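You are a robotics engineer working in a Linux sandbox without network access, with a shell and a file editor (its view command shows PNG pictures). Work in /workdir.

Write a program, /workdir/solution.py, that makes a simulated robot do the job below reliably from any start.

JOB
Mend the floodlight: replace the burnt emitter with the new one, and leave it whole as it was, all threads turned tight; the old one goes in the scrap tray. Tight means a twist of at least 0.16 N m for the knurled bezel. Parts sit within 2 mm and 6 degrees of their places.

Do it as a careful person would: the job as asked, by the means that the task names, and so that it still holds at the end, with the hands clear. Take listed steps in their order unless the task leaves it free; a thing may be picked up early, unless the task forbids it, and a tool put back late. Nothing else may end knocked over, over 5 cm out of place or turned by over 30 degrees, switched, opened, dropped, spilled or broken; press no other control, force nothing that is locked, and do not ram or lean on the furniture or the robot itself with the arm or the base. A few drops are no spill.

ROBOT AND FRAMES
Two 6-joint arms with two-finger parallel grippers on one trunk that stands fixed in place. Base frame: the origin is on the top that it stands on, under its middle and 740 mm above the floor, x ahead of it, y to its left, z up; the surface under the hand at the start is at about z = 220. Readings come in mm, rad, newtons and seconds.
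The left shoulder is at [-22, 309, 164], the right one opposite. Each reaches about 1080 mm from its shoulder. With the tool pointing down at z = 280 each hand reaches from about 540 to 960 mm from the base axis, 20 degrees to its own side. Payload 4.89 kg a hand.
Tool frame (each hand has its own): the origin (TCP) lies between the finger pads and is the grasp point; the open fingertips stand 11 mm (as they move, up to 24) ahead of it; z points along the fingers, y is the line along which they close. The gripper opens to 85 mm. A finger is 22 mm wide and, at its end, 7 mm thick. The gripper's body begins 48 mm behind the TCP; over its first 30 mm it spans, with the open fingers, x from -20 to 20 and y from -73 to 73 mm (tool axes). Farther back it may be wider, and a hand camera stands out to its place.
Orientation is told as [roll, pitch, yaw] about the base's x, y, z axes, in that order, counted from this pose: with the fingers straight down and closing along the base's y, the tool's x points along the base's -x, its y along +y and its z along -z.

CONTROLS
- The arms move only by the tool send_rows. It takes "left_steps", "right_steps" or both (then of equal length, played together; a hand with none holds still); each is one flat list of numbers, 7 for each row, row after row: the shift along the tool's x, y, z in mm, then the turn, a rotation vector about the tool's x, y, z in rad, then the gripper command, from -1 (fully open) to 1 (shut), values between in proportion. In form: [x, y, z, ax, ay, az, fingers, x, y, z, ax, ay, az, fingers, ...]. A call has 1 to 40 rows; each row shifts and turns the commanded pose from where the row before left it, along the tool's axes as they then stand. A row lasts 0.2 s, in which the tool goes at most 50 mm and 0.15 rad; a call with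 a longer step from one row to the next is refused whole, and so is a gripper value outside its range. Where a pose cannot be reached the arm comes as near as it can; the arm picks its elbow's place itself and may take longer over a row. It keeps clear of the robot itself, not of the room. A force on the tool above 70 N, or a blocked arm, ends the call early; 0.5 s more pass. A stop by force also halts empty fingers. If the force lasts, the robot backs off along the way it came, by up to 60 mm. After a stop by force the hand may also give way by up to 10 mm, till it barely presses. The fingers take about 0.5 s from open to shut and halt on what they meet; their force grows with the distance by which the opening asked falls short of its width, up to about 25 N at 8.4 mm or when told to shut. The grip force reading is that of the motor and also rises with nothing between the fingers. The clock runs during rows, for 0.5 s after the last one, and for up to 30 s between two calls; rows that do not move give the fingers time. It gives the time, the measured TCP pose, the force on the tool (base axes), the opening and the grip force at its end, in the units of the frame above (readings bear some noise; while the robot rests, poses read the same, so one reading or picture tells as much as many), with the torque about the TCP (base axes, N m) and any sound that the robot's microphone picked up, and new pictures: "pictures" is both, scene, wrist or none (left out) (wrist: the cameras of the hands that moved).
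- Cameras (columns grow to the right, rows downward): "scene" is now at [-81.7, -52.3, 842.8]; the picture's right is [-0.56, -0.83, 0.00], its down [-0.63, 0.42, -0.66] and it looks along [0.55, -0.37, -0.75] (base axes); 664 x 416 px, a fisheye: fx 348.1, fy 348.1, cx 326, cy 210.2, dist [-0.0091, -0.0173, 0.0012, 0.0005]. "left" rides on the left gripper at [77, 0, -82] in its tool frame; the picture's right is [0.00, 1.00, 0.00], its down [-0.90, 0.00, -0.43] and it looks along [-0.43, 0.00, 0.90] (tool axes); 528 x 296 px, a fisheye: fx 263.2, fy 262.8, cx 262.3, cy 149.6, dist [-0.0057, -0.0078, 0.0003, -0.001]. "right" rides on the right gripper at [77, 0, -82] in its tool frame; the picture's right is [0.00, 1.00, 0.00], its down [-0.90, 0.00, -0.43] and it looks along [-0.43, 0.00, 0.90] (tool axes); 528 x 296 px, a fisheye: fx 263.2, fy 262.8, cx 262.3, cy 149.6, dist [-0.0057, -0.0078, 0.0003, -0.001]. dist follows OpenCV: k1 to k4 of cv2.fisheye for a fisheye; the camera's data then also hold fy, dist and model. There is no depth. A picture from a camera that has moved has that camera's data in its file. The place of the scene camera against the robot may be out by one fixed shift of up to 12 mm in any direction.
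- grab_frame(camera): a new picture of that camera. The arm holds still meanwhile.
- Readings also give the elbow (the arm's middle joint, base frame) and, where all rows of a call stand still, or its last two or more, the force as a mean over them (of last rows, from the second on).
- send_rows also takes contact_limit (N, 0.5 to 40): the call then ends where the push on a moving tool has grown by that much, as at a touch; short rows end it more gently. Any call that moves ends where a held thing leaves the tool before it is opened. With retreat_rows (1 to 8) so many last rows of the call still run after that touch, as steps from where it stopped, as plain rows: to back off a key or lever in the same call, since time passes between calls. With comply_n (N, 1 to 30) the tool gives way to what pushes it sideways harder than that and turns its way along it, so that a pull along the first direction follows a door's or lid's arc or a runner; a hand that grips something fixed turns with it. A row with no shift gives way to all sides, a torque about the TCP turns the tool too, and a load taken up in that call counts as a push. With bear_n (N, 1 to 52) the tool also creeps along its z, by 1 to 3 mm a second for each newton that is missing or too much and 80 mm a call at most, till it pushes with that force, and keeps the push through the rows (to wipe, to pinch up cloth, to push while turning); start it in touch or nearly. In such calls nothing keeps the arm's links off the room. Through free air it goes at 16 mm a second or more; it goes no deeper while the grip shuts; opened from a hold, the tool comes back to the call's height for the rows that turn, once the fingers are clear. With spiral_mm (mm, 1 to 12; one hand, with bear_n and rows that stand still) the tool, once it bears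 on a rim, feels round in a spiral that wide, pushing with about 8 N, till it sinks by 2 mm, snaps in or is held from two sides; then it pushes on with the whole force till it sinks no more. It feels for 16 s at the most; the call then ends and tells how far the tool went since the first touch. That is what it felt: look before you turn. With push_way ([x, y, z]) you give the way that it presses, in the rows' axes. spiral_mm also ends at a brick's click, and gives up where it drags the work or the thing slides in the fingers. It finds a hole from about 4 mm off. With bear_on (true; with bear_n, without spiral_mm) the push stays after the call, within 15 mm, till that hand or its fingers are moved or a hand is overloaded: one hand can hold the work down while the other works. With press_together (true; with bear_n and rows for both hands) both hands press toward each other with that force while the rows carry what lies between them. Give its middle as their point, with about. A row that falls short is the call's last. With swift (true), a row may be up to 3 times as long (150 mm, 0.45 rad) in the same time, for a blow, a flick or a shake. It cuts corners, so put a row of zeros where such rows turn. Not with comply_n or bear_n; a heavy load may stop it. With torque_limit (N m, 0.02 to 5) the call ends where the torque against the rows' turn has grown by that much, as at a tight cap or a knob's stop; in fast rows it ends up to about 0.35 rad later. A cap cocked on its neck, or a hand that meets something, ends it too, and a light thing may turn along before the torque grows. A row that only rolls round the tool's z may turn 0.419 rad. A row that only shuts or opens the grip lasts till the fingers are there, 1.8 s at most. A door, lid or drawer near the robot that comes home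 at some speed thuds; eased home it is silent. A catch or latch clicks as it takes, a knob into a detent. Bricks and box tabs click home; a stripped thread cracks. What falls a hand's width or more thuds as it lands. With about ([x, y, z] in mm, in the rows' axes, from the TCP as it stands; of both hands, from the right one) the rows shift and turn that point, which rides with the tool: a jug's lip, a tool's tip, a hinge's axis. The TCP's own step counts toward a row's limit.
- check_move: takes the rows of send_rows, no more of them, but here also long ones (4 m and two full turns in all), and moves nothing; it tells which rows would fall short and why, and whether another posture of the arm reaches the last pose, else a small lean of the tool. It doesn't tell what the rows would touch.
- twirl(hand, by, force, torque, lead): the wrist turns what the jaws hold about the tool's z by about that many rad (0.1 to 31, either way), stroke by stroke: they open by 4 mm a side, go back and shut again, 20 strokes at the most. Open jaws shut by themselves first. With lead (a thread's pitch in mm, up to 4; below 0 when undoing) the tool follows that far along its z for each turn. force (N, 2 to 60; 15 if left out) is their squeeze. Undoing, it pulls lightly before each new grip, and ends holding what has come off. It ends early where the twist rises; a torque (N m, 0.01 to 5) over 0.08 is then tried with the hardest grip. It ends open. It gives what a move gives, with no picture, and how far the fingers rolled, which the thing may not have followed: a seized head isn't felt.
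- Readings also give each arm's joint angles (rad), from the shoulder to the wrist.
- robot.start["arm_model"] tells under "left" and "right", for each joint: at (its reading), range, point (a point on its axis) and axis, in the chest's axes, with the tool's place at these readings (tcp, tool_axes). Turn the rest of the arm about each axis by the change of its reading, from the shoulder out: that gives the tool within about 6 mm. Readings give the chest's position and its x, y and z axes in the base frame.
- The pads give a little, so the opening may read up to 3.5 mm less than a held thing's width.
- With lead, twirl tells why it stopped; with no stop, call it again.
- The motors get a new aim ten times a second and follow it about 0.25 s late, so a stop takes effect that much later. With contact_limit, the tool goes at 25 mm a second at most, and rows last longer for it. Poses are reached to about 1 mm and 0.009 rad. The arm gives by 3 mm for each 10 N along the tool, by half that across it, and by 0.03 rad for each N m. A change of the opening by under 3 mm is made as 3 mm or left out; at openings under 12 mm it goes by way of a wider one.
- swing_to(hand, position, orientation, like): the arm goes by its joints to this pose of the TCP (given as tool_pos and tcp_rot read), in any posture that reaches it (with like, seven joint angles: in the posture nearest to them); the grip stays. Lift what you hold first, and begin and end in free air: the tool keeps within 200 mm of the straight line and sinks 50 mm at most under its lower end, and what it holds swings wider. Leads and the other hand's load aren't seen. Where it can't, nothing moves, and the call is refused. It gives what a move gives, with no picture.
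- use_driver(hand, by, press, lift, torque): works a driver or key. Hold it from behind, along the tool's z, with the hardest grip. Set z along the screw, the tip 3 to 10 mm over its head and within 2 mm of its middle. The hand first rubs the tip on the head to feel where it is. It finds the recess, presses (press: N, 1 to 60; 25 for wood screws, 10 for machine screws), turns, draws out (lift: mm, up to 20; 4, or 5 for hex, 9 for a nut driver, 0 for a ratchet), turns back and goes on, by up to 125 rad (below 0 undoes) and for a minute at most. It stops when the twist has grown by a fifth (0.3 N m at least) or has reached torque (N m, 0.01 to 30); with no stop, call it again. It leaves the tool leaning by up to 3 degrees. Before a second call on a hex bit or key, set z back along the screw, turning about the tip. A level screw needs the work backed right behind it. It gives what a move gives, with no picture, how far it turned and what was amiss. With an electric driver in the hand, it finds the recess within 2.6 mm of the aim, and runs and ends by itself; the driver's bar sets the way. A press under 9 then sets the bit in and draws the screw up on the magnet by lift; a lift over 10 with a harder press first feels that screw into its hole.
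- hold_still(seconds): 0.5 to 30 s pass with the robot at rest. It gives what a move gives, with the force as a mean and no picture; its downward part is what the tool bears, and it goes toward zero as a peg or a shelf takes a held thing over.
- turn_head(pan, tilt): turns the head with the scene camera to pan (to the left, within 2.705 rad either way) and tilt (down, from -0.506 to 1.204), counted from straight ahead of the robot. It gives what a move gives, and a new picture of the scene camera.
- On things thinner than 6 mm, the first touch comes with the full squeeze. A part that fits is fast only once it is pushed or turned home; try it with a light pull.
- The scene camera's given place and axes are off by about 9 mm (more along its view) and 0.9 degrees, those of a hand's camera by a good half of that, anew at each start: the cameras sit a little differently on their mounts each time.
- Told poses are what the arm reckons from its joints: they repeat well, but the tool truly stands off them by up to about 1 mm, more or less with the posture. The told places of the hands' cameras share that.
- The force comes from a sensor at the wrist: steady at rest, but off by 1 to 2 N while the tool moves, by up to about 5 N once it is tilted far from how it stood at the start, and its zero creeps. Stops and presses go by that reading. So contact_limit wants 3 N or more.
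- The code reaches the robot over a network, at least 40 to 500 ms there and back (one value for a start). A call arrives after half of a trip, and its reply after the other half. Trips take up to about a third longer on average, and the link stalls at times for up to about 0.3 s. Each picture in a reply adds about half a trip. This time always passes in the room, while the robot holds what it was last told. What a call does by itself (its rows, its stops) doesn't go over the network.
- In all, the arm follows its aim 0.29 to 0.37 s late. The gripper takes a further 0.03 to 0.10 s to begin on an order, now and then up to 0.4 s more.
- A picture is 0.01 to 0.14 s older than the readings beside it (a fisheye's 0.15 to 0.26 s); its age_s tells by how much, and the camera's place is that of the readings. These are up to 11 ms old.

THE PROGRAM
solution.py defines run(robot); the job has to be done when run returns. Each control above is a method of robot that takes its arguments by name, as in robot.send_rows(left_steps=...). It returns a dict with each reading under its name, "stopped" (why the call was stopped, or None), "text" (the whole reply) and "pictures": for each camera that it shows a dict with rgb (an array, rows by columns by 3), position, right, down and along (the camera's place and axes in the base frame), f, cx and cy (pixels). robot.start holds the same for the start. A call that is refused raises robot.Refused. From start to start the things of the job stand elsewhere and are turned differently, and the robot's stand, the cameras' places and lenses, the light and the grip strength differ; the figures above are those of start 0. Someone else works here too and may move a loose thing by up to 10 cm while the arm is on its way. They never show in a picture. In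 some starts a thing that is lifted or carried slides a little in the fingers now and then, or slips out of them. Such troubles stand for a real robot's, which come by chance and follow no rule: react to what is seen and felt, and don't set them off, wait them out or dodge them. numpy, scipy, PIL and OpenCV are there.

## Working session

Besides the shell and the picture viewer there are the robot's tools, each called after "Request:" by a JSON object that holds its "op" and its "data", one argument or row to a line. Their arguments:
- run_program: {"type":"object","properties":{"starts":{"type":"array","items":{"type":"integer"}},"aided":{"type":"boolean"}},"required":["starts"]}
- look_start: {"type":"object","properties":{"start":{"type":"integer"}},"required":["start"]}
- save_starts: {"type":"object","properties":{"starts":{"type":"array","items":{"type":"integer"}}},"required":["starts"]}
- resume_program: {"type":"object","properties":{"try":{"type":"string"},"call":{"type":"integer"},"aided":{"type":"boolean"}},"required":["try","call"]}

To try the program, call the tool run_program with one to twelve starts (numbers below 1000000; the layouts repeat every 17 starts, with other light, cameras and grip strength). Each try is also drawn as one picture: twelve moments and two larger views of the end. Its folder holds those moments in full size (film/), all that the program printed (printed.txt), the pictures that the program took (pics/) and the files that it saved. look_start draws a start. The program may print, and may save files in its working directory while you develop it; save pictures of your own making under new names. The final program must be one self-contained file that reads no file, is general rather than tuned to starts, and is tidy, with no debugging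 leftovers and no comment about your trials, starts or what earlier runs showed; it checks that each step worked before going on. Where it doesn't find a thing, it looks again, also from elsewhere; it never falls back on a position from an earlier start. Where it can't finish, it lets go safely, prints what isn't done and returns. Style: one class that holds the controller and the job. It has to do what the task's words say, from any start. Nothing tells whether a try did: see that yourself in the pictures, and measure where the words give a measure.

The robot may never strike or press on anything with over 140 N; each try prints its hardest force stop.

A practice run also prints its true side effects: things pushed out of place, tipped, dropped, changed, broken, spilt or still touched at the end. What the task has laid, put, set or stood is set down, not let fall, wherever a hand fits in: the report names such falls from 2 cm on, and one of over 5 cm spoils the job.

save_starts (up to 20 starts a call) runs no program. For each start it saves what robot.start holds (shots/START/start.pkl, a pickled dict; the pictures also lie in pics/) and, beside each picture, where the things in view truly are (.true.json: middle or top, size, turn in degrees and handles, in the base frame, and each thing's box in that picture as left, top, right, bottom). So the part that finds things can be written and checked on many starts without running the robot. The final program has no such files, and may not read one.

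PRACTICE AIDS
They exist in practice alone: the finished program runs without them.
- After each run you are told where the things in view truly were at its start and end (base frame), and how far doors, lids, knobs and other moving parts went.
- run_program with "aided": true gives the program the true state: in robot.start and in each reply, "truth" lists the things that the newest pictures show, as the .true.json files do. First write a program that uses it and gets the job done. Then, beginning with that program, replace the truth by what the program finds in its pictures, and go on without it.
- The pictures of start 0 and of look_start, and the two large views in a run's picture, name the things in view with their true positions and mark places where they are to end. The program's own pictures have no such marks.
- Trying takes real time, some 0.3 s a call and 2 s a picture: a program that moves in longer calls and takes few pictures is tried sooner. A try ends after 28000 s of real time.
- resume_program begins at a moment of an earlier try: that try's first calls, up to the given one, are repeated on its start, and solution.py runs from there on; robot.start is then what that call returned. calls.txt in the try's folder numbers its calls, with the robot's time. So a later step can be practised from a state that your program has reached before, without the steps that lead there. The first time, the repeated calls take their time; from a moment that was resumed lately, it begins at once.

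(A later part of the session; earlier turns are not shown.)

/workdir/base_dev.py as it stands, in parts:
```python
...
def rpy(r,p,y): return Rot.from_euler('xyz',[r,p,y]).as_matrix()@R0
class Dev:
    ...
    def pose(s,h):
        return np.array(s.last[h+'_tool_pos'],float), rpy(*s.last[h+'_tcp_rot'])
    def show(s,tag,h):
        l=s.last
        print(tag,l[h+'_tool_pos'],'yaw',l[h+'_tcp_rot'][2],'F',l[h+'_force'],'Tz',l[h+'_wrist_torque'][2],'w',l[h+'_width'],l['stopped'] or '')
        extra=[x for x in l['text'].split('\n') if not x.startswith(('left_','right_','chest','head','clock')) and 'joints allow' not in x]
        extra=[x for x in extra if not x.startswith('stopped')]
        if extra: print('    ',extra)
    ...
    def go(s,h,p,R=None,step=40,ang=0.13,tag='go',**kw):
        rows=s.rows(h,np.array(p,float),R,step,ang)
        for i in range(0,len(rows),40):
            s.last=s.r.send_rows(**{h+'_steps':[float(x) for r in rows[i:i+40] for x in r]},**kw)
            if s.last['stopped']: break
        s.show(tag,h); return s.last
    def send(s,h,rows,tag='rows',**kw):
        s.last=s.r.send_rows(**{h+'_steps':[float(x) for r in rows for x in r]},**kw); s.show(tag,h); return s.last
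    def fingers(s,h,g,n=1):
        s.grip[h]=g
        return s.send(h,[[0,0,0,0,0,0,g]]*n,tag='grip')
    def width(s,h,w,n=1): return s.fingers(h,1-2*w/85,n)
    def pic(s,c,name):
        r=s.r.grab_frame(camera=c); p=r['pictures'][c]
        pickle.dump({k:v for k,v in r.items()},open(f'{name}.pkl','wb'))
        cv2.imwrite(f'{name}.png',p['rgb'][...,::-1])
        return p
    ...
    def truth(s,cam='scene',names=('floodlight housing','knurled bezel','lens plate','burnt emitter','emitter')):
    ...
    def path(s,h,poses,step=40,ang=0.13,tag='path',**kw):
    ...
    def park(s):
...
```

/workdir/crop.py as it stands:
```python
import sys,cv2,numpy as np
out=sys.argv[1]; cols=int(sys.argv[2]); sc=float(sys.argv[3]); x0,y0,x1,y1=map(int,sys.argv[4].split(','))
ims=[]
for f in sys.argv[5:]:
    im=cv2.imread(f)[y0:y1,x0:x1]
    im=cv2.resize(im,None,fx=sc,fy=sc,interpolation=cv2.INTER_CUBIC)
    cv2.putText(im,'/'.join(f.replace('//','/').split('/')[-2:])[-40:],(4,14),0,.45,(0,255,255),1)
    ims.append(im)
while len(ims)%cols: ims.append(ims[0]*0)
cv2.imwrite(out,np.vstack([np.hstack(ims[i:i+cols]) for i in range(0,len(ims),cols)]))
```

Request:
{"op": "resume_program", "data": {
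  "try": "013_start3",
  "call": 65,
  "aided": true
}}

```text
start 3: the program ran to its end; ended at 170 s after 18 calls; force stops 0; side effects: flood lenses is still touched; picture: runs/018_start3/film.png
truly, at the start (base frame, mm): floodlight housing middle [177.0, -162.0, 39.0], turned -89.0 degrees; emitter middle [185.0, -282.0, 8.0], turned -73.0 degrees; lens plate middle [177.0, -162.0, 78.0], turned -89.0 degrees; knurled bezel middle [177.0, -162.0, 72.0], turned -89.0 degrees; burnt emitter middle [177.0, -162.0, 77.0], turned -89.0 degrees; flood scrap top [246.0, -416.0, 4.0], turned -87.0 degrees; leaflet middle [461.0, -281.0, 133.0], turned -91.0 degrees; ribbed block middle [248.0, -30.0, 8.0], turned -90.0 degrees; scrap tray middle [246.0, -416.0, 14.0], turned -87.0 degrees; leaflet middle [487.0, 290.0, 133.0], turned -90.0 degrees; ribbed block middle [138.0, -30.0, 8.0], turned -90.0 degrees
truly, at the end (base frame, mm): floodlight housing middle [178.0, -163.0, 39.0], turned -83.0 degrees; emitter middle [185.0, -282.0, 8.0], turned -73.0 degrees; lens plate middle [178.0, -163.0, 84.0], turned -85.0 degrees; knurled bezel middle [290.0, -161.0, 16.0], turned -90.0 degrees; burnt emitter middle [178.0, -163.0, 83.0], turned -85.0 degrees; flood scrap top [246.0, -416.0, 4.0], turned -87.0 degrees; ribbed block middle [138.0, -30.0, 8.0], turned -90.0 degrees; ribbed block middle [248.0, -30.0, 8.0], turned -90.0 degrees; white keypad middle [28.0, -105.0, 8.0], turned -89.0 degrees; scrap tray middle [246.0, -416.0, 14.0], turned -87.0 degrees; leaflet middle [461.0, -281.0, 133.0], turned -91.0 degrees
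lens [178.0, -162.2, 96.5] yaw -1.571 F [0.0, -0.1, 1.5] Tz 0.0 w 47.6 
up [178.0, -162.2, 103.3] yaw -1.571 F [-0.2, 0.0, -0.4] Tz -0.01 w 47.6 
      T flood [178, -162, 39] y-85 t0 | lens [178, -162, 84] y-85 t0 | burnt [178, -162, 83] y-85 t0
wig [177.8, -162.2, 103.3] yaw -1.663 F [0.1, 0.1, 0.6] Tz 0.05 w 47.6 
      T flood [178, -162, 39] y-88 t0 | lens [178, -162, 84] y-90 t0 | burnt [178, -162, 83] y-90 t0
wig [177.5, -162.1, 103.7] yaw -1.471 F [-0.3, 0.0, 0.4] Tz -0.08 w 47.6 
      T flood [178, -162, 39] y-83 t0 | lens [178, -162, 85] y-79 t0 | burnt [178, -162, 84] y-79 t0
wig [177.4, -162.0, 103.5] yaw -1.564 F [-1.0, -0.5, -0.3] Tz -0.01 w 47.6 
      T flood [178, -162, 39] y-83 t0 | lens [178, -162, 85] y-85 t0 | burnt [178, -162, 84] y-85 t0
wig [178.0, -161.5, 103.5] yaw -1.562 F [-1.8, -0.4, -0.5] Tz 0.01 w 47.6 
      T flood [178, -162, 39] y-83 t0 | lens [178, -162, 85] y-85 t0 | burnt [178, -162, 84] y-85 t0
wig [178.4, -164.0, 103.4] yaw -1.564 F [0.5, 1.6, 0.7] Tz -0.01 w 47.6 
      T flood [178, -163, 39] y-83 t0 | lens [178, -164, 84] y-85 t0 | burnt [178, -164, 83] y-85 t0
wig [178.0, -162.6, 103.3] yaw -1.564 F [0.4, 0.3, 0.9] Tz 0.01 w 47.6 
      T flood [178, -163, 39] y-83 t0 | lens [178, -163, 84] y-85 t0 | burnt [178, -163, 83] y-85 t0
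```

```bash
cd /workdir; cat >> base_dev.py <<'E'
    def bezel_off(d,P,spot):
        h='left'
        R=rpy(0,0,-4.0)
        d.path(h,[([280,-50,250],rpy(0,0,-2)),(P+[0,0,140],R)])
        d.width(h,43)
        d.go(h,P+[0,0,115],R)
        g=d.grip[h]
        d.send(h,[[0,0,0,0,0,0,g]]*10,bear_n=45,bear_on=True)
        d.send(h,[[0,0,0,0,0,-0.06,g]]*12,bear_n=45,bear_on=True)
        d.send(h,[[0,0,-10,0,0,0,g]]*3)
        d.go(h,P+[0,0,125],R)
        d.width(h,72)
        for i in range(12):
            z=82+0.6*i
            d.go(h,P+[0,0,z],R,ang=0.14)
            d.fingers(h,1)
            d.send(h,[[0,0,0,0,0,-0.2618,1]]*10,bear_n=5)
            if i>=5:
                d.send(h,[[0,0,-2,0,0,0,1]]*4+[[0,0,0,0,0,0,1]]*2)
                if d.last[h+'_force'][2]>-2.5: break
                d.send(h,[[0,0,2,0,0,0,1]]*3)
            d.width(h,72)
        R=rpy(0,0,-1.57)
        d.path(h,[(P+[0,0,140],R),([*spot,140],R),([*spot,40],R)])
        d.go(h,[*spot,18],R,contact_limit=4)
        d.width(h,72)
        d.go(h,[*spot,140],R); d.fingers(h,-1)
E
cat base_dev.py > solution.py; cat >> solution.py <<'E'
def run(robot):
    d=Dev(robot); h='left'; d.grip[h]=-1
    t={x['name']:x for x in robot.start['truth']}
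    P=np.array(t['floodlight housing']['centre']);P[2]=0
    d.show0=d.show; d.show=lambda *a:None
    d.park(); d.bezel_off(P,[240,100])
    R=rpy(0,0,-1.57)
    d.path(h,[(P+[0,0,150],R)])
    N=('lens plate','burnt emitter')
    t=d.truth(h,names=N); P=np.array(t['lens plate']['centre']); P[2]=0
    for k in range(4):
        d.width(h,60)
        d.go(h,P+[0,0,96],R)
        d.fingers(h,1)
        d.send(h,[[0,0,-2.5,0,0,0,d.grip[h]]]*2); print(d.last['clock'],end=''); t=d.truth(h,names=N)
        if t['burnt emitter']['centre'][2]<78.5: break
        d.go(h,P+[0,0,95],R,contact_limit=5)
E
```

```text
(no output)
```

Request:
{"op": "run_program", "data": {
  "starts": [11,14,10],
  "aided": true
}}

```text
start 11: the program ran to its end; ended at 137 s after 58 calls; force stops 0; side effects: flood lenses is still touched; picture: runs/019_start11/film.png
truly, at the start (base frame, mm): floodlight housing middle [186.0, -135.0, 39.0], turned -92.0 degrees; emitter middle [156.0, -301.0, 8.0], turned 16.0 degrees; lens plate middle [186.0, -135.0, 78.0], turned -92.0 degrees; knurled bezel middle [186.0, -135.0, 72.0], turned -92.0 degrees; burnt emitter middle [186.0, -135.0, 77.0], turned -92.0 degrees; flood scrap top [280.0, -317.0, 4.0], turned -74.0 degrees; leaflet middle [471.0, -198.0, 133.0], turned -87.0 degrees; leaflet middle [487.0, 290.0, 133.0], turned -90.0 degrees; ribbed block middle [248.0, -30.0, 8.0], turned -90.0 degrees; scrap tray middle [280.0, -317.0, 14.0], turned -74.0 degrees
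truly, at the end (base frame, mm): floodlight housing middle [187.0, -134.0, 39.0], turned -90.0 degrees; emitter middle [156.0, -301.0, 8.0], turned 16.0 degrees; lens plate middle [187.0, -134.0, 82.0], turned -90.0 degrees; knurled bezel middle [240.0, 100.0, 16.0], turned -92.0 degrees; burnt emitter middle [187.0, -133.0, 76.0], turned -90.0 degrees; flood scrap top [280.0, -317.0, 4.0], turned -74.0 degrees; ribbed block middle [138.0, -30.0, 8.0], turned -90.0 degrees; ribbed block middle [248.0, -30.0, 8.0], turned -90.0 degrees; white keypad middle [28.0, -105.0, 8.0], turned -89.0 degrees; scrap tray middle [280.0, -317.0, 14.0], turned -74.0 degrees; leaflet middle [471.0, -198.0, 133.0], turned -87.0 degrees; blue balun carton middle [208.0, 290.0, 8.0], turned -86.0 degrees
truly, parts that move: brown mailer right inner wall turns from 90 (shut) to 0 (open) degrees: 0 at the start, 0 to 0 on the way, 0 at the end; brown mailer right wall top turns from 90 (shut) to 0 (open) degrees: 0 at the start, 0 to 0 on the way, 0 at the end; brown mailer right back ear turns from 90 (shut) to 0 (open) degrees: 0 at the start, 0 to 0 on the way, 0 at the end; brown mailer right lid wing turns from 90 (shut) to 0 (open) degrees: 0 at the start, 0 to 0 on the way, 0 at the end
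[2.485, -0.548, 0.0, 1.686, 1.136, 1.571, -0.785]
      T lens [187, -134, 78] y-90 t0 | burnt [187, -134, 77] y-90 t0
129.1      T lens [187, -134, 82] y-90 t0 | burnt [187, -134, 81] y-90 t0
136.3      T lens [187, -134, 82] y-90 t0 | burnt [187, -133, 76] y-90 t0

start 14: the program ran to its end; ended at 144 s after 64 calls; force stops 0; side effects: flood lenses is still touched; picture: runs/019_start14/film.png
truly, at the start (base frame, mm): floodlight housing middle [199.0, -193.0, 39.0], turned -71.0 degrees; emitter middle [168.0, -101.0, 8.0], turned -15.0 degrees; lens plate middle [199.0, -193.0, 78.0], turned -71.0 degrees; knurled bezel middle [199.0, -193.0, 72.0], turned -71.0 degrees; burnt emitter middle [199.0, -193.0, 77.0], turned -71.0 degrees; flood scrap top [268.0, -406.0, 4.0], turned -61.0 degrees; leaflet middle [467.0, -206.0, 133.0], turned -91.0 degrees; ribbed block middle [248.0, -30.0, 8.0], turned -90.0 degrees; leaflet middle [487.0, 290.0, 133.0], turned -90.0 degrees; top tool cabinet drawer middle [251.0, -900.0, 132.0], slid to 0.0 (shut 0.0, open 375.0)
truly, at the end (base frame, mm): floodlight housing middle [197.0, -195.0, 39.0], turned -51.0 degrees; emitter middle [168.0, -101.0, 8.0], turned -15.0 degrees; lens plate middle [197.0, -195.0, 83.0], turned -51.0 degrees; knurled bezel middle [240.0, 97.0, 16.0], turned 79.0 degrees; burnt emitter middle [197.0, -195.0, 77.0], turned -52.0 degrees; flood scrap top [268.0, -406.0, 4.0], turned -61.0 degrees; ribbed block middle [248.0, -30.0, 8.0], turned -90.0 degrees; ribbed block middle [138.0, -30.0, 8.0], turned -90.0 degrees; white keypad middle [28.0, -105.0, 8.0], turned -89.0 degrees; scrap tray middle [268.0, -406.0, 14.0], turned -61.0 degrees; leaflet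 middle [467.0, -206.0, 133.0], turned -91.0 degrees
truly, parts that move: top tool cabinet drawer slides from 0 (shut) to 375 (open) mm: 0 at the start, 0 to 0 on the way, 0 at the end; brown mailer right inner wall turns from 90 (shut) to 0 (open) degrees: 0 at the start, 0 to 0 on the way, 0 at the end; brown mailer right wall top turns from 90 (shut) to 0 (open) degrees: 0 at the start, 0 to 0 on the way, 0 at the end; brown mailer right back ear turns from 90 (shut) to 0 (open) degrees: 0 at the start, 0 to 0 on the way, 0 at the end; brown mailer right lid wing turns from 90 (shut) to 0 (open) degrees: 0 at the start, 0 to 0 on the way, 0 at the end
[2.478, -0.552, 0.0, 1.686, 1.136, 1.569, -0.948]
      T lens [197, -195, 78] y-51 t0 | burnt [197, -195, 77] y-51 t0
137.0      T lens [197, -195, 82] y-51 t0 | burnt [197, -195, 81] y-51 t0
143.6      T lens [197, -195, 83] y-51 t0 | burnt [197, -195, 77] y-52 t0

start 10: the program ran to its end; ended at 142 s after 58 calls; force stops 0; side effects: flood lenses is still touched; picture: runs/019_start10/film.png
truly, at the start (base frame, mm): floodlight housing middle [224.0, -222.0, 39.0], turned -148.0 degrees; emitter middle [195.0, -117.0, 8.0], turned 40.0 degrees; lens plate middle [224.0, -222.0, 78.0], turned -148.0 degrees; knurled bezel middle [224.0, -222.0, 72.0], turned -148.0 degrees; burnt emitter middle [224.0, -222.0, 77.0], turned -148.0 degrees; flood scrap top [231.0, -397.0, 4.0], turned -83.0 degrees; leaflet middle [463.0, -211.0, 133.0], turned -89.0 degrees; top tool cabinet drawer middle [251.0, -900.0, 132.0], slid to 0.0 (shut 0.0, open 375.0); ribbed block middle [248.0, -30.0, 8.0], turned -90.0 degrees; ribbed block middle [138.0, -30.0, 8.0], turned -90.0 degrees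; second tool cabinet drawer middle [251.0, -900.0, 39.0], slid to 0.0 (shut 0.0, open 375.0); leaflet middle [487.0, 290.0, 133.0], turned -90.0 degrees
truly, at the end (base frame, mm): floodlight housing middle [224.0, -222.0, 39.0], turned -146.0 degrees; emitter middle [192.0, -116.0, 8.0], turned 40.0 degrees; lens plate middle [223.0, -222.0, 82.0], turned -147.0 degrees; knurled bezel middle [231.0, -118.0, 18.0], turned -148.0 degrees; burnt emitter middle [224.0, -222.0, 76.0], turned -147.0 degrees; flood scrap top [231.0, -397.0, 4.0], turned -83.0 degrees; scrap tray middle [231.0, -397.0, 14.0], turned -83.0 degrees; ribbed block middle [248.0, -30.0, 8.0], turned -90.0 degrees; ribbed block middle [138.0, -30.0, 8.0], turned -90.0 degrees; leaflet middle [463.0, -211.0, 133.0], turned -89.0 degrees; white keypad middle [28.0, -105.0, 8.0], turned -89.0 degrees
truly, parts that move: top tool cabinet drawer slides from 0 (shut) to 375 (open) mm: 0 at the start, 0 to 0 on the way, 0 at the end; second tool cabinet drawer slides from 0 (shut) to 375 (open) mm: 0 at the start, 0 to 0 on the way, 0 at the end; brown mailer right inner wall turns from 90 (shut) to 0 (open) degrees: 0 at the start, 0 to 0 on the way, 0 at the end; brown mailer right wall top turns from 90 (shut) to 0 (open) degrees: 0 at the start, 0 to 0 on the way, 0 at the end; brown mailer right back ear turns from 90 (shut) to 0 (open) degrees: 0 at the start, 0 to 0 on the way, 0 at the end; brown mailer right lid wing turns from 90 (shut) to 0 (open) degrees: 0 at the start, 0 to 0 on the way, 0 at the end
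[2.482, -0.548, 0.0, 1.684, 1.138, 1.571, -1.089]
      T lens [224, -222, 78] y-146 t0 | burnt [224, -222, 77] y-146 t0
133.7      T lens [224, -222, 82] y-147 t0 | burnt [224, -222, 81] y-147 t0
141.1      T lens [223, -222, 82] y-147 t0 | burnt [224, -222, 76] y-147 t0
```

```bash
cd /workdir; sed -n 30,58p runs/019_start10/calls.txt | tr '\n' ';'; cat base_dev.py > solution.py; cat >> solution.py <<'E'
def run(robot):
    d=Dev(robot); h='left'; d.grip[h]=1
    d.show('start',h); d.truth(h)
    P=np.array([224,-222,0.]); spot=[240,100]
    R=rpy(0,0,-1.57)
    d.path(h,[(P+[0,0,140],R),([*spot,140],R),([*spot,40],R)])
    d.pic(h,'a'); d.truth(h)
    print(d.last['text'])
E
```

```text
30 83.7 s send_rows;31 88.3 s send_rows;32 90.2 s send_rows;33 93.1 s send_rows;34 95.2 s send_rows;35 96.7 s send_rows;36 98.0 s send_rows;37 102.6 s send_rows;38 104.6 s send_rows;39 107.5 s send_rows;40 109.5 s send_rows;41 111.7 s send_rows;42 120.4 s send_rows;43 122.1 s send_rows;44 123.6 s send_rows;45 124.8 s send_rows;46 127.5 s send_rows;47 127.8 s grab_frame;48 129.2 s send_rows;49 130.5 s send_rows;50 132.4 s send_rows;51 133.7 s send_rows;52 134.0 s grab_frame;53 135.6 s send_rows;54 136.8 s send_rows;55 137.9 s send_rows;56 139.8 s send_rows;57 141.1 s send_rows;58 141.4 s grab_frame;
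```

View /workdir/runs/019_start10/film.png

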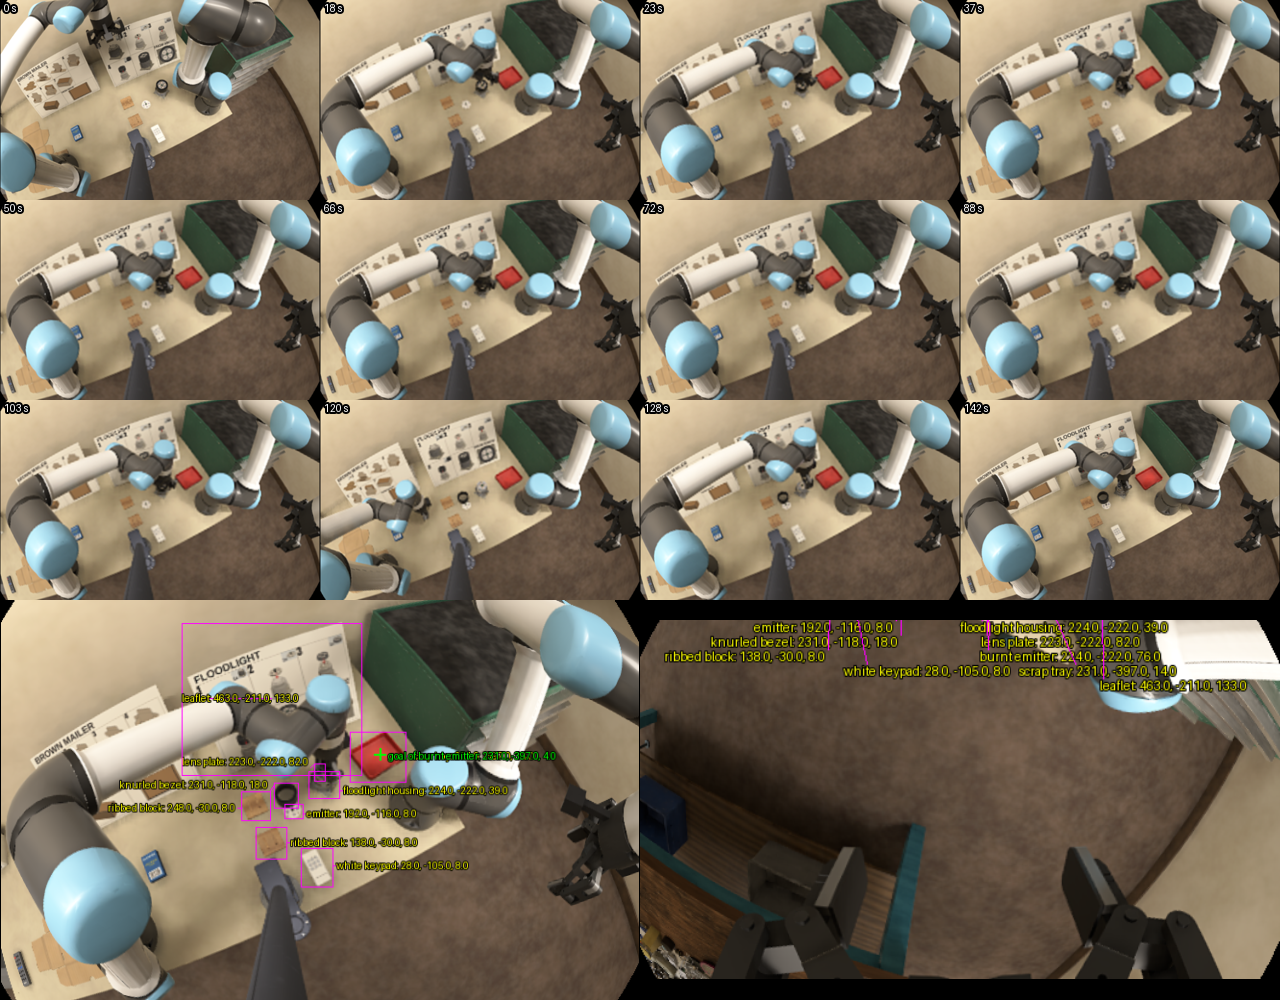

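Request:
{"op": "resume_program", "data": {
  "try": "019_start10",
  "call": 40,
  "aided": true
}}

```text
start 10: the program ran to its end; ended at 113 s after 4 calls; force stops 0; side effects: none; picture: runs/020_start10/film.png
truly, at the start (base frame, mm): floodlight housing middle [224.0, -222.0, 39.0], turned -148.0 degrees; emitter middle [195.0, -117.0, 8.0], turned 40.0 degrees; lens plate middle [224.0, -222.0, 78.0], turned -148.0 degrees; knurled bezel middle [224.0, -222.0, 72.0], turned -148.0 degrees; burnt emitter middle [224.0, -222.0, 77.0], turned -148.0 degrees; flood scrap top [231.0, -397.0, 4.0], turned -83.0 degrees; leaflet middle [463.0, -211.0, 133.0], turned -89.0 degrees; top tool cabinet drawer middle [251.0, -900.0, 132.0], slid to 0.0 (shut 0.0, open 375.0); ribbed block middle [248.0, -30.0, 8.0], turned -90.0 degrees; ribbed block middle [138.0, -30.0, 8.0], turned -90.0 degrees; second tool cabinet drawer middle [251.0, -900.0, 39.0], slid to 0.0 (shut 0.0, open 375.0); leaflet middle [487.0, 290.0, 133.0], turned -90.0 degrees
truly, at the end (base frame, mm): floodlight housing middle [224.0, -222.0, 39.0], turned -146.0 degrees; emitter middle [195.0, -117.0, 8.0], turned 40.0 degrees; lens plate middle [224.0, -222.0, 78.0], turned -146.0 degrees; knurled bezel middle [328.0, -106.0, 16.0], turned 5.0 degrees; burnt emitter middle [224.0, -222.0, 77.0], turned -146.0 degrees; flood scrap top [231.0, -397.0, 4.0], turned -83.0 degrees; ribbed block middle [248.0, -30.0, 8.0], turned -90.0 degrees; ribbed block middle [138.0, -30.0, 8.0], turned -90.0 degrees; white keypad middle [28.0, -105.0, 8.0], turned -89.0 degrees; leaflet middle [463.0, -211.0, 133.0], turned -89.0 degrees; scrap tray middle [231.0,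 -397.0, 14.0], turned -83.0 degrees; blue balun carton middle [208.0, 290.0, 8.0], turned -86.0 degrees; leaflet middle [487.0, 290.0, 133.0], turned -90.0 degrees
truly, parts that move: top tool cabinet drawer slides from 0 (shut) to 375 (open) mm: 0 at the start, 0 to 0 on the way, 0 at the end; second tool cabinet drawer slides from 0 (shut) to 375 (open) mm: 0 at the start, 0 to 0 on the way, 0 at the end
start [223.5, -221.9, 91.6] yaw -1.381 F [-0.4, -0.1, -0.7] Tz 0.01 w 59.1 
      T flood [224, -222, 39] y-146 t0 | emitt [195, -117, 8] y40 t0 | lens [224, -222, 78] y-146 t0 | knurl [224, -222, 82] y-137 t0 | burnt [224, -222, 77] y-146 t0
path [231.1, -53.5, 140.2] yaw -1.567 F [0.0, 0.4, 0.2] Tz 0.01 w 0.0 stopped in row 7 (left hand): the held thing left the tool; the commanded pose is now the measured one
     ['heard: thud']
      T flood [224, -222, 39] y-146 t0 | emitt [195, -117, 8] y40 t0 | lens [224, -222, 78] y-146 t0 | knurl [328, -106, 16] y5 t180 | burnt [224, -222, 77] y-146 t0
clock: 112.1
left_tool_pos: [231.1, -53.5, 140.2]
left_tcp_rot: [0.005, -0.007, -1.567]
left_force: [0.0, 0.4, 0.2]
left_wrist_torque: [-0.04, -0.02, 0.01]
left_width: 0.0
left_grip_force: 33.1
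left_joint angles: [0.955, 0.115, 0.0, 2.005, 2.129, 1.571, -0.613]
left_elbow: [83.0, 375.9, 586.1]
right_tool_pos: [-207.1, -382.0, 450.4]
right_tcp_rot: [0.0, -0.004, -2.712]
right_force: [0.1, -0.2, 0.0]
right_wrist_torque: [0.04, 0.02, 0.01]
right_width: 85.3
right_grip_force: 0.2
right_joint angles: [2.478, -0.548, 0.0, 1.682, 1.136, 1.569, -1.093]
right_elbow: [230.1, -561.9, 526.9]
left joints allow a turn about the tool's z of: [2.443, -3.665]
chest position: [0.1, -0.1, 164.0]
chest axes: [[1.0, 0.0, 0.0], [0.0, 1.0, 0.0], [0.0, 0.0, 1.0]]
head pan, tilt: [-0.45, 1.201]
heard: thud
stopped in row 7 (left hand): the held thing left the tool; the commanded pose is now the measured one
```

```bash
cd /workdir; cat base_dev.py > solution.py; cat >> solution.py <<'E'
def run(robot):
    d=Dev(robot); h='left'; d.grip[h]=1
    d.show0=d.show; d.show=lambda *a:None
    P=np.array([197,-195,0.]); R=rpy(0,0,-1.57)
    def looks(n,C,dist=125,yaws=(-1.57,-2.6,-3.7)):
        top=max(C[2]+70,130)
        k=0
        for yaw in yaws:
            for pitch in (0,0.4):
                Rk=rpy(0,pitch,yaw)
                p=C-Rk@np.array([-.43,0,.903])*dist-Rk@np.array([77,0,-82.])
                d.path(h,[([*d.pose(h)[0][:2],top],d.pose(h)[1]),([*p[:2],top],Rk),(p,Rk)])
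                d.pic(h,f'{n}{k}'); k+=1
        d.path(h,[([*d.pose(h)[0][:2],top],d.pose(h)[1]),([*C[:2],top],R)])
    d.path(h,[(P+[0,0,125],R),([240,190,125],R),([240,190,35],R)])
    d.go(h,[240,190,15],R,contact_limit=4); d.show0('down',h)
    d.width(h,62)
    d.go(h,[240,190,140],R); d.fingers(h,-1)
    looks('lensT',np.array([240,190,11.]),135)
    looks('bezT',np.array([240,97,32.]),135)
    looks('old',P+[0,0,72])
    d.width(h,24)
    d.go(h,P+[0,0,98],R)
    d.pic(h,'ho0')
    d.fingers(h,1); d.show0('stub',h)
    d.pic(h,'ho1')
    d.go(h,P+[0,0,125],R); d.show0('lift',h); d.truth(h); d.pic(h,'ho2')
    d.go(h,P+[0,0,140],rpy(0,0,-2.5)); d.pic(h,'ho3')
    d.path(h,[([268,-406,125],R),([268,-406,45],R)])
    d.go(h,[268,-406,25],R,contact_limit=4); d.show0('down',h)
    d.width(h,24)
    d.go(h,[268,-406,140],R); d.fingers(h,-1)
    looks('pins',P+[0,0,72])
    d.go(h,[200,-100,200],R)
    t=d.truth(h); E=np.array(t['emitter']['centre']); E[2]=3
    looks('new',E,135,(-2.0,-3.14,-3.6))
    d.truth(h)
E
```

```text
(no output)
```

Request:
{"op": "resume_program", "data": {
  "try": "019_start14",
  "call": 64,
  "aided": true
}}

```text
start 14: the program ran to its end; ended at 277 s after 88 calls; force stops 0; side effects: none; picture: runs/021_start14/film.png
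truly, at the start (base frame, mm): floodlight housing middle [199.0, -193.0, 39.0], turned -71.0 degrees; emitter middle [168.0, -101.0, 8.0], turned -15.0 degrees; lens plate middle [199.0, -193.0, 78.0], turned -71.0 degrees; knurled bezel middle [199.0, -193.0, 72.0], turned -71.0 degrees; burnt emitter middle [199.0, -193.0, 77.0], turned -71.0 degrees; flood scrap top [268.0, -406.0, 4.0], turned -61.0 degrees; leaflet middle [467.0, -206.0, 133.0], turned -91.0 degrees; ribbed block middle [248.0, -30.0, 8.0], turned -90.0 degrees; leaflet middle [487.0, 290.0, 133.0], turned -90.0 degrees; top tool cabinet drawer middle [251.0, -900.0, 132.0], slid to 0.0 (shut 0.0, open 375.0)
truly, at the end (base frame, mm): floodlight housing middle [198.0, -197.0, 39.0], turned -51.0 degrees; emitter middle [168.0, -101.0, 8.0], turned -15.0 degrees; lens plate middle [241.0, 189.0, 6.0], turned -51.0 degrees; knurled bezel middle [240.0, 97.0, 16.0], turned 79.0 degrees; burnt emitter middle [267.0, -407.0, 12.0], turned -50.0 degrees; flood scrap top [268.0, -406.0, 4.0], turned -61.0 degrees; ribbed block middle [138.0, -30.0, 8.0], turned -90.0 degrees; ribbed block middle [248.0, -30.0, 8.0], turned -90.0 degrees; white keypad middle [28.0, -105.0, 8.0], turned -89.0 degrees; leaflet middle [467.0, -206.0, 133.0], turned -91.0 degrees; scrap tray middle [268.0, -406.0, 14.0], turned -61.0 degrees; blue balun carton middle [208.0, 290.0, 8.0], turned -86.0 degrees
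truly, parts that move: top tool cabinet drawer slides from 0 (shut) to 375 (open) mm: 0 at the start, 0 to 0 on the way, 0 at the end; brown mailer right inner wall turns from 90 (shut) to 0 (open) degrees: 0 at the start, 0 to 0 on the way, 0 at the end; brown mailer right wall top turns from 90 (shut) to 0 (open) degrees: 0 at the start, 0 to 0 on the way, 0 at the end; brown mailer right back ear turns from 90 (shut) to 0 (open) degrees: 0 at the start, 0 to 0 on the way, 0 at the end; brown mailer right lid wing turns from 90 (shut) to 0 (open) degrees: 0 at the start, 0 to 0 on the way, 0 at the end; brown mailer right front ear turns from 90 (shut) to 0 (open) degrees: -0 at the start, -0 to -0 on the way, -0 at the end; brown mailer lid turns from 90 (shut) to 0 (open) degrees: -0 at the start, -0 to -0 on the way, -0 at the end; brown mailer right outer wall turns from 90 (shut) to 0 (open) degrees: -0 at the start, -0 to -0 on the way, -0 at the end
down [240.9, 189.3, 23.2] yaw -1.571 F [-0.4, -0.3, -0.3] Tz -0.03 w 48.1 stopped in row 1 (left hand): the force on the tool changed by as much as was asked; the commanded pose now lies on the row's line, as far along as the tool got
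stub [196.3, -194.6, 98.1] yaw -1.576 F [0.0, 0.2, 0.7] Tz -0.04 w 8.1 
lift [197.4, -194.8, 124.7] yaw -1.567 F [0.1, -0.1, -0.7] Tz -0.06 w 8.1 
      T flood [197, -195, 39] y-51 t0 | emitt [168, -101, 8] y-15 t0 | lens [241, 189, 6] y-51 t0 | knurl [240, 97, 16] y79 t0 | burnt [197, -195, 104] y-50 t0
down [267.9, -406.1, 32.8] yaw -1.574 F [-0.5, -0.5, 1.3] Tz -0.02 w 8.1 stopped in row 1 (left hand): the force on the tool changed by as much as was asked; the commanded pose now lies on the row's line, as far along as the tool got
      T flood [197, -195, 39] y-51 t0 | emitt [168, -101, 8] y-15 t0 | lens [241, 189, 6] y-51 t0 | knurl [240, 97, 16] y79 t0 | burnt [267, -407, 12] y-50 t0
      T flood [198, -197, 39] y-51 t0 | emitt [168, -101, 8] y-15 t0 | lens [241, 189, 6] y-51 t0 | knurl [240, 97, 16] y79 t0 | burnt [267, -407, 12] y-50 t0
```

```bash
cd /workdir; r=$(ls -d runs/*/ | tail -1); python3 crop.py v/a.png 4 3.2 200,85,325,210 $r/old{0,1,3,5}.png $r/new{0,1,3,5}.png $r/lensT{0,1}.png $r/bezT{0,1}.png;  python3 crop.py v/b.png 4 2.2 170,50,355,270 $r/ho{0,1,2,3}.png
```

```text
(no output)
```

View /workdir/v/a.png

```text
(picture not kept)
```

View /workdir/v/b.png

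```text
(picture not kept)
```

```bash
cd /workdir; cat > geo.py <<'E'
import numpy as np, cv2, pickle
from scipy.spatial.transform import Rotation as Rot
def load(f,cam='left'):
    r=pickle.load(open(f,'rb')); p=r['pictures'][cam]
    return dict(p=p,rgb=p['rgb'],c=np.array(p['position'],float),R=np.array([p['right'],p['down'],p['along']],float).T,reply=r)
def project(v,X,delta=np.zeros(6)):
    R=v['R']@Rot.from_rotvec(delta[3:]).as_matrix(); c=v['c']+v['R']@delta[:3]
    q=(X-c)@R; p=v['p']; r=np.hypot(q[...,0],q[...,1])+1e-9; t=np.arctan2(r,q[...,2]); k=p['dist']
    td=t*(1+k[0]*t**2+k[1]*t**4+k[2]*t**6+k[3]*t**8)
    return np.stack([p['f']*td*q[...,0]/r+p['cx'],p['fy']*td*q[...,1]/r+p['cy']],-1)
def rect(v,C,half=32,s=0.125,delta=np.zeros(6),yaw=0):
    g=np.arange(-half,half,s); a,b=np.meshgrid(g,-g)
    X=np.stack([C[0]+a*np.cos(yaw)-b*np.sin(yaw),C[1]+a*np.sin(yaw)+b*np.cos(yaw),0*a+C[2]],-1)
    uv=project(v,X,delta).astype(np.float32)
    return cv2.remap(v['rgb'],uv[...,0],uv[...,1],cv2.INTER_CUBIC)
E
python3 - <<'E'
from geo import *
r='runs/021_start14/'
rows=[]
for n,C,yaw in (('new',[168,-101,3],-15),('lensT',[241,189,11],-51),('pins',[197,-195,69],-51)):
    rows.append(np.hstack([rect(load(f'{r}{n}{k}.pkl'),C,40,0.2,yaw=np.radians(yaw)) for k in (0,1,2,4)]))
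m=np.vstack(rows)
for i in range(4): cv2.line(m,(200+400*i,0),(200+400*i,1200),(0,255,255))
for i in range(3): cv2.line(m,(0,200+400*i),(1600,200+400*i),(0,255,255))
cv2.imwrite('v/a.png',m[...,::-1])
E
```

```text
(no output)
```

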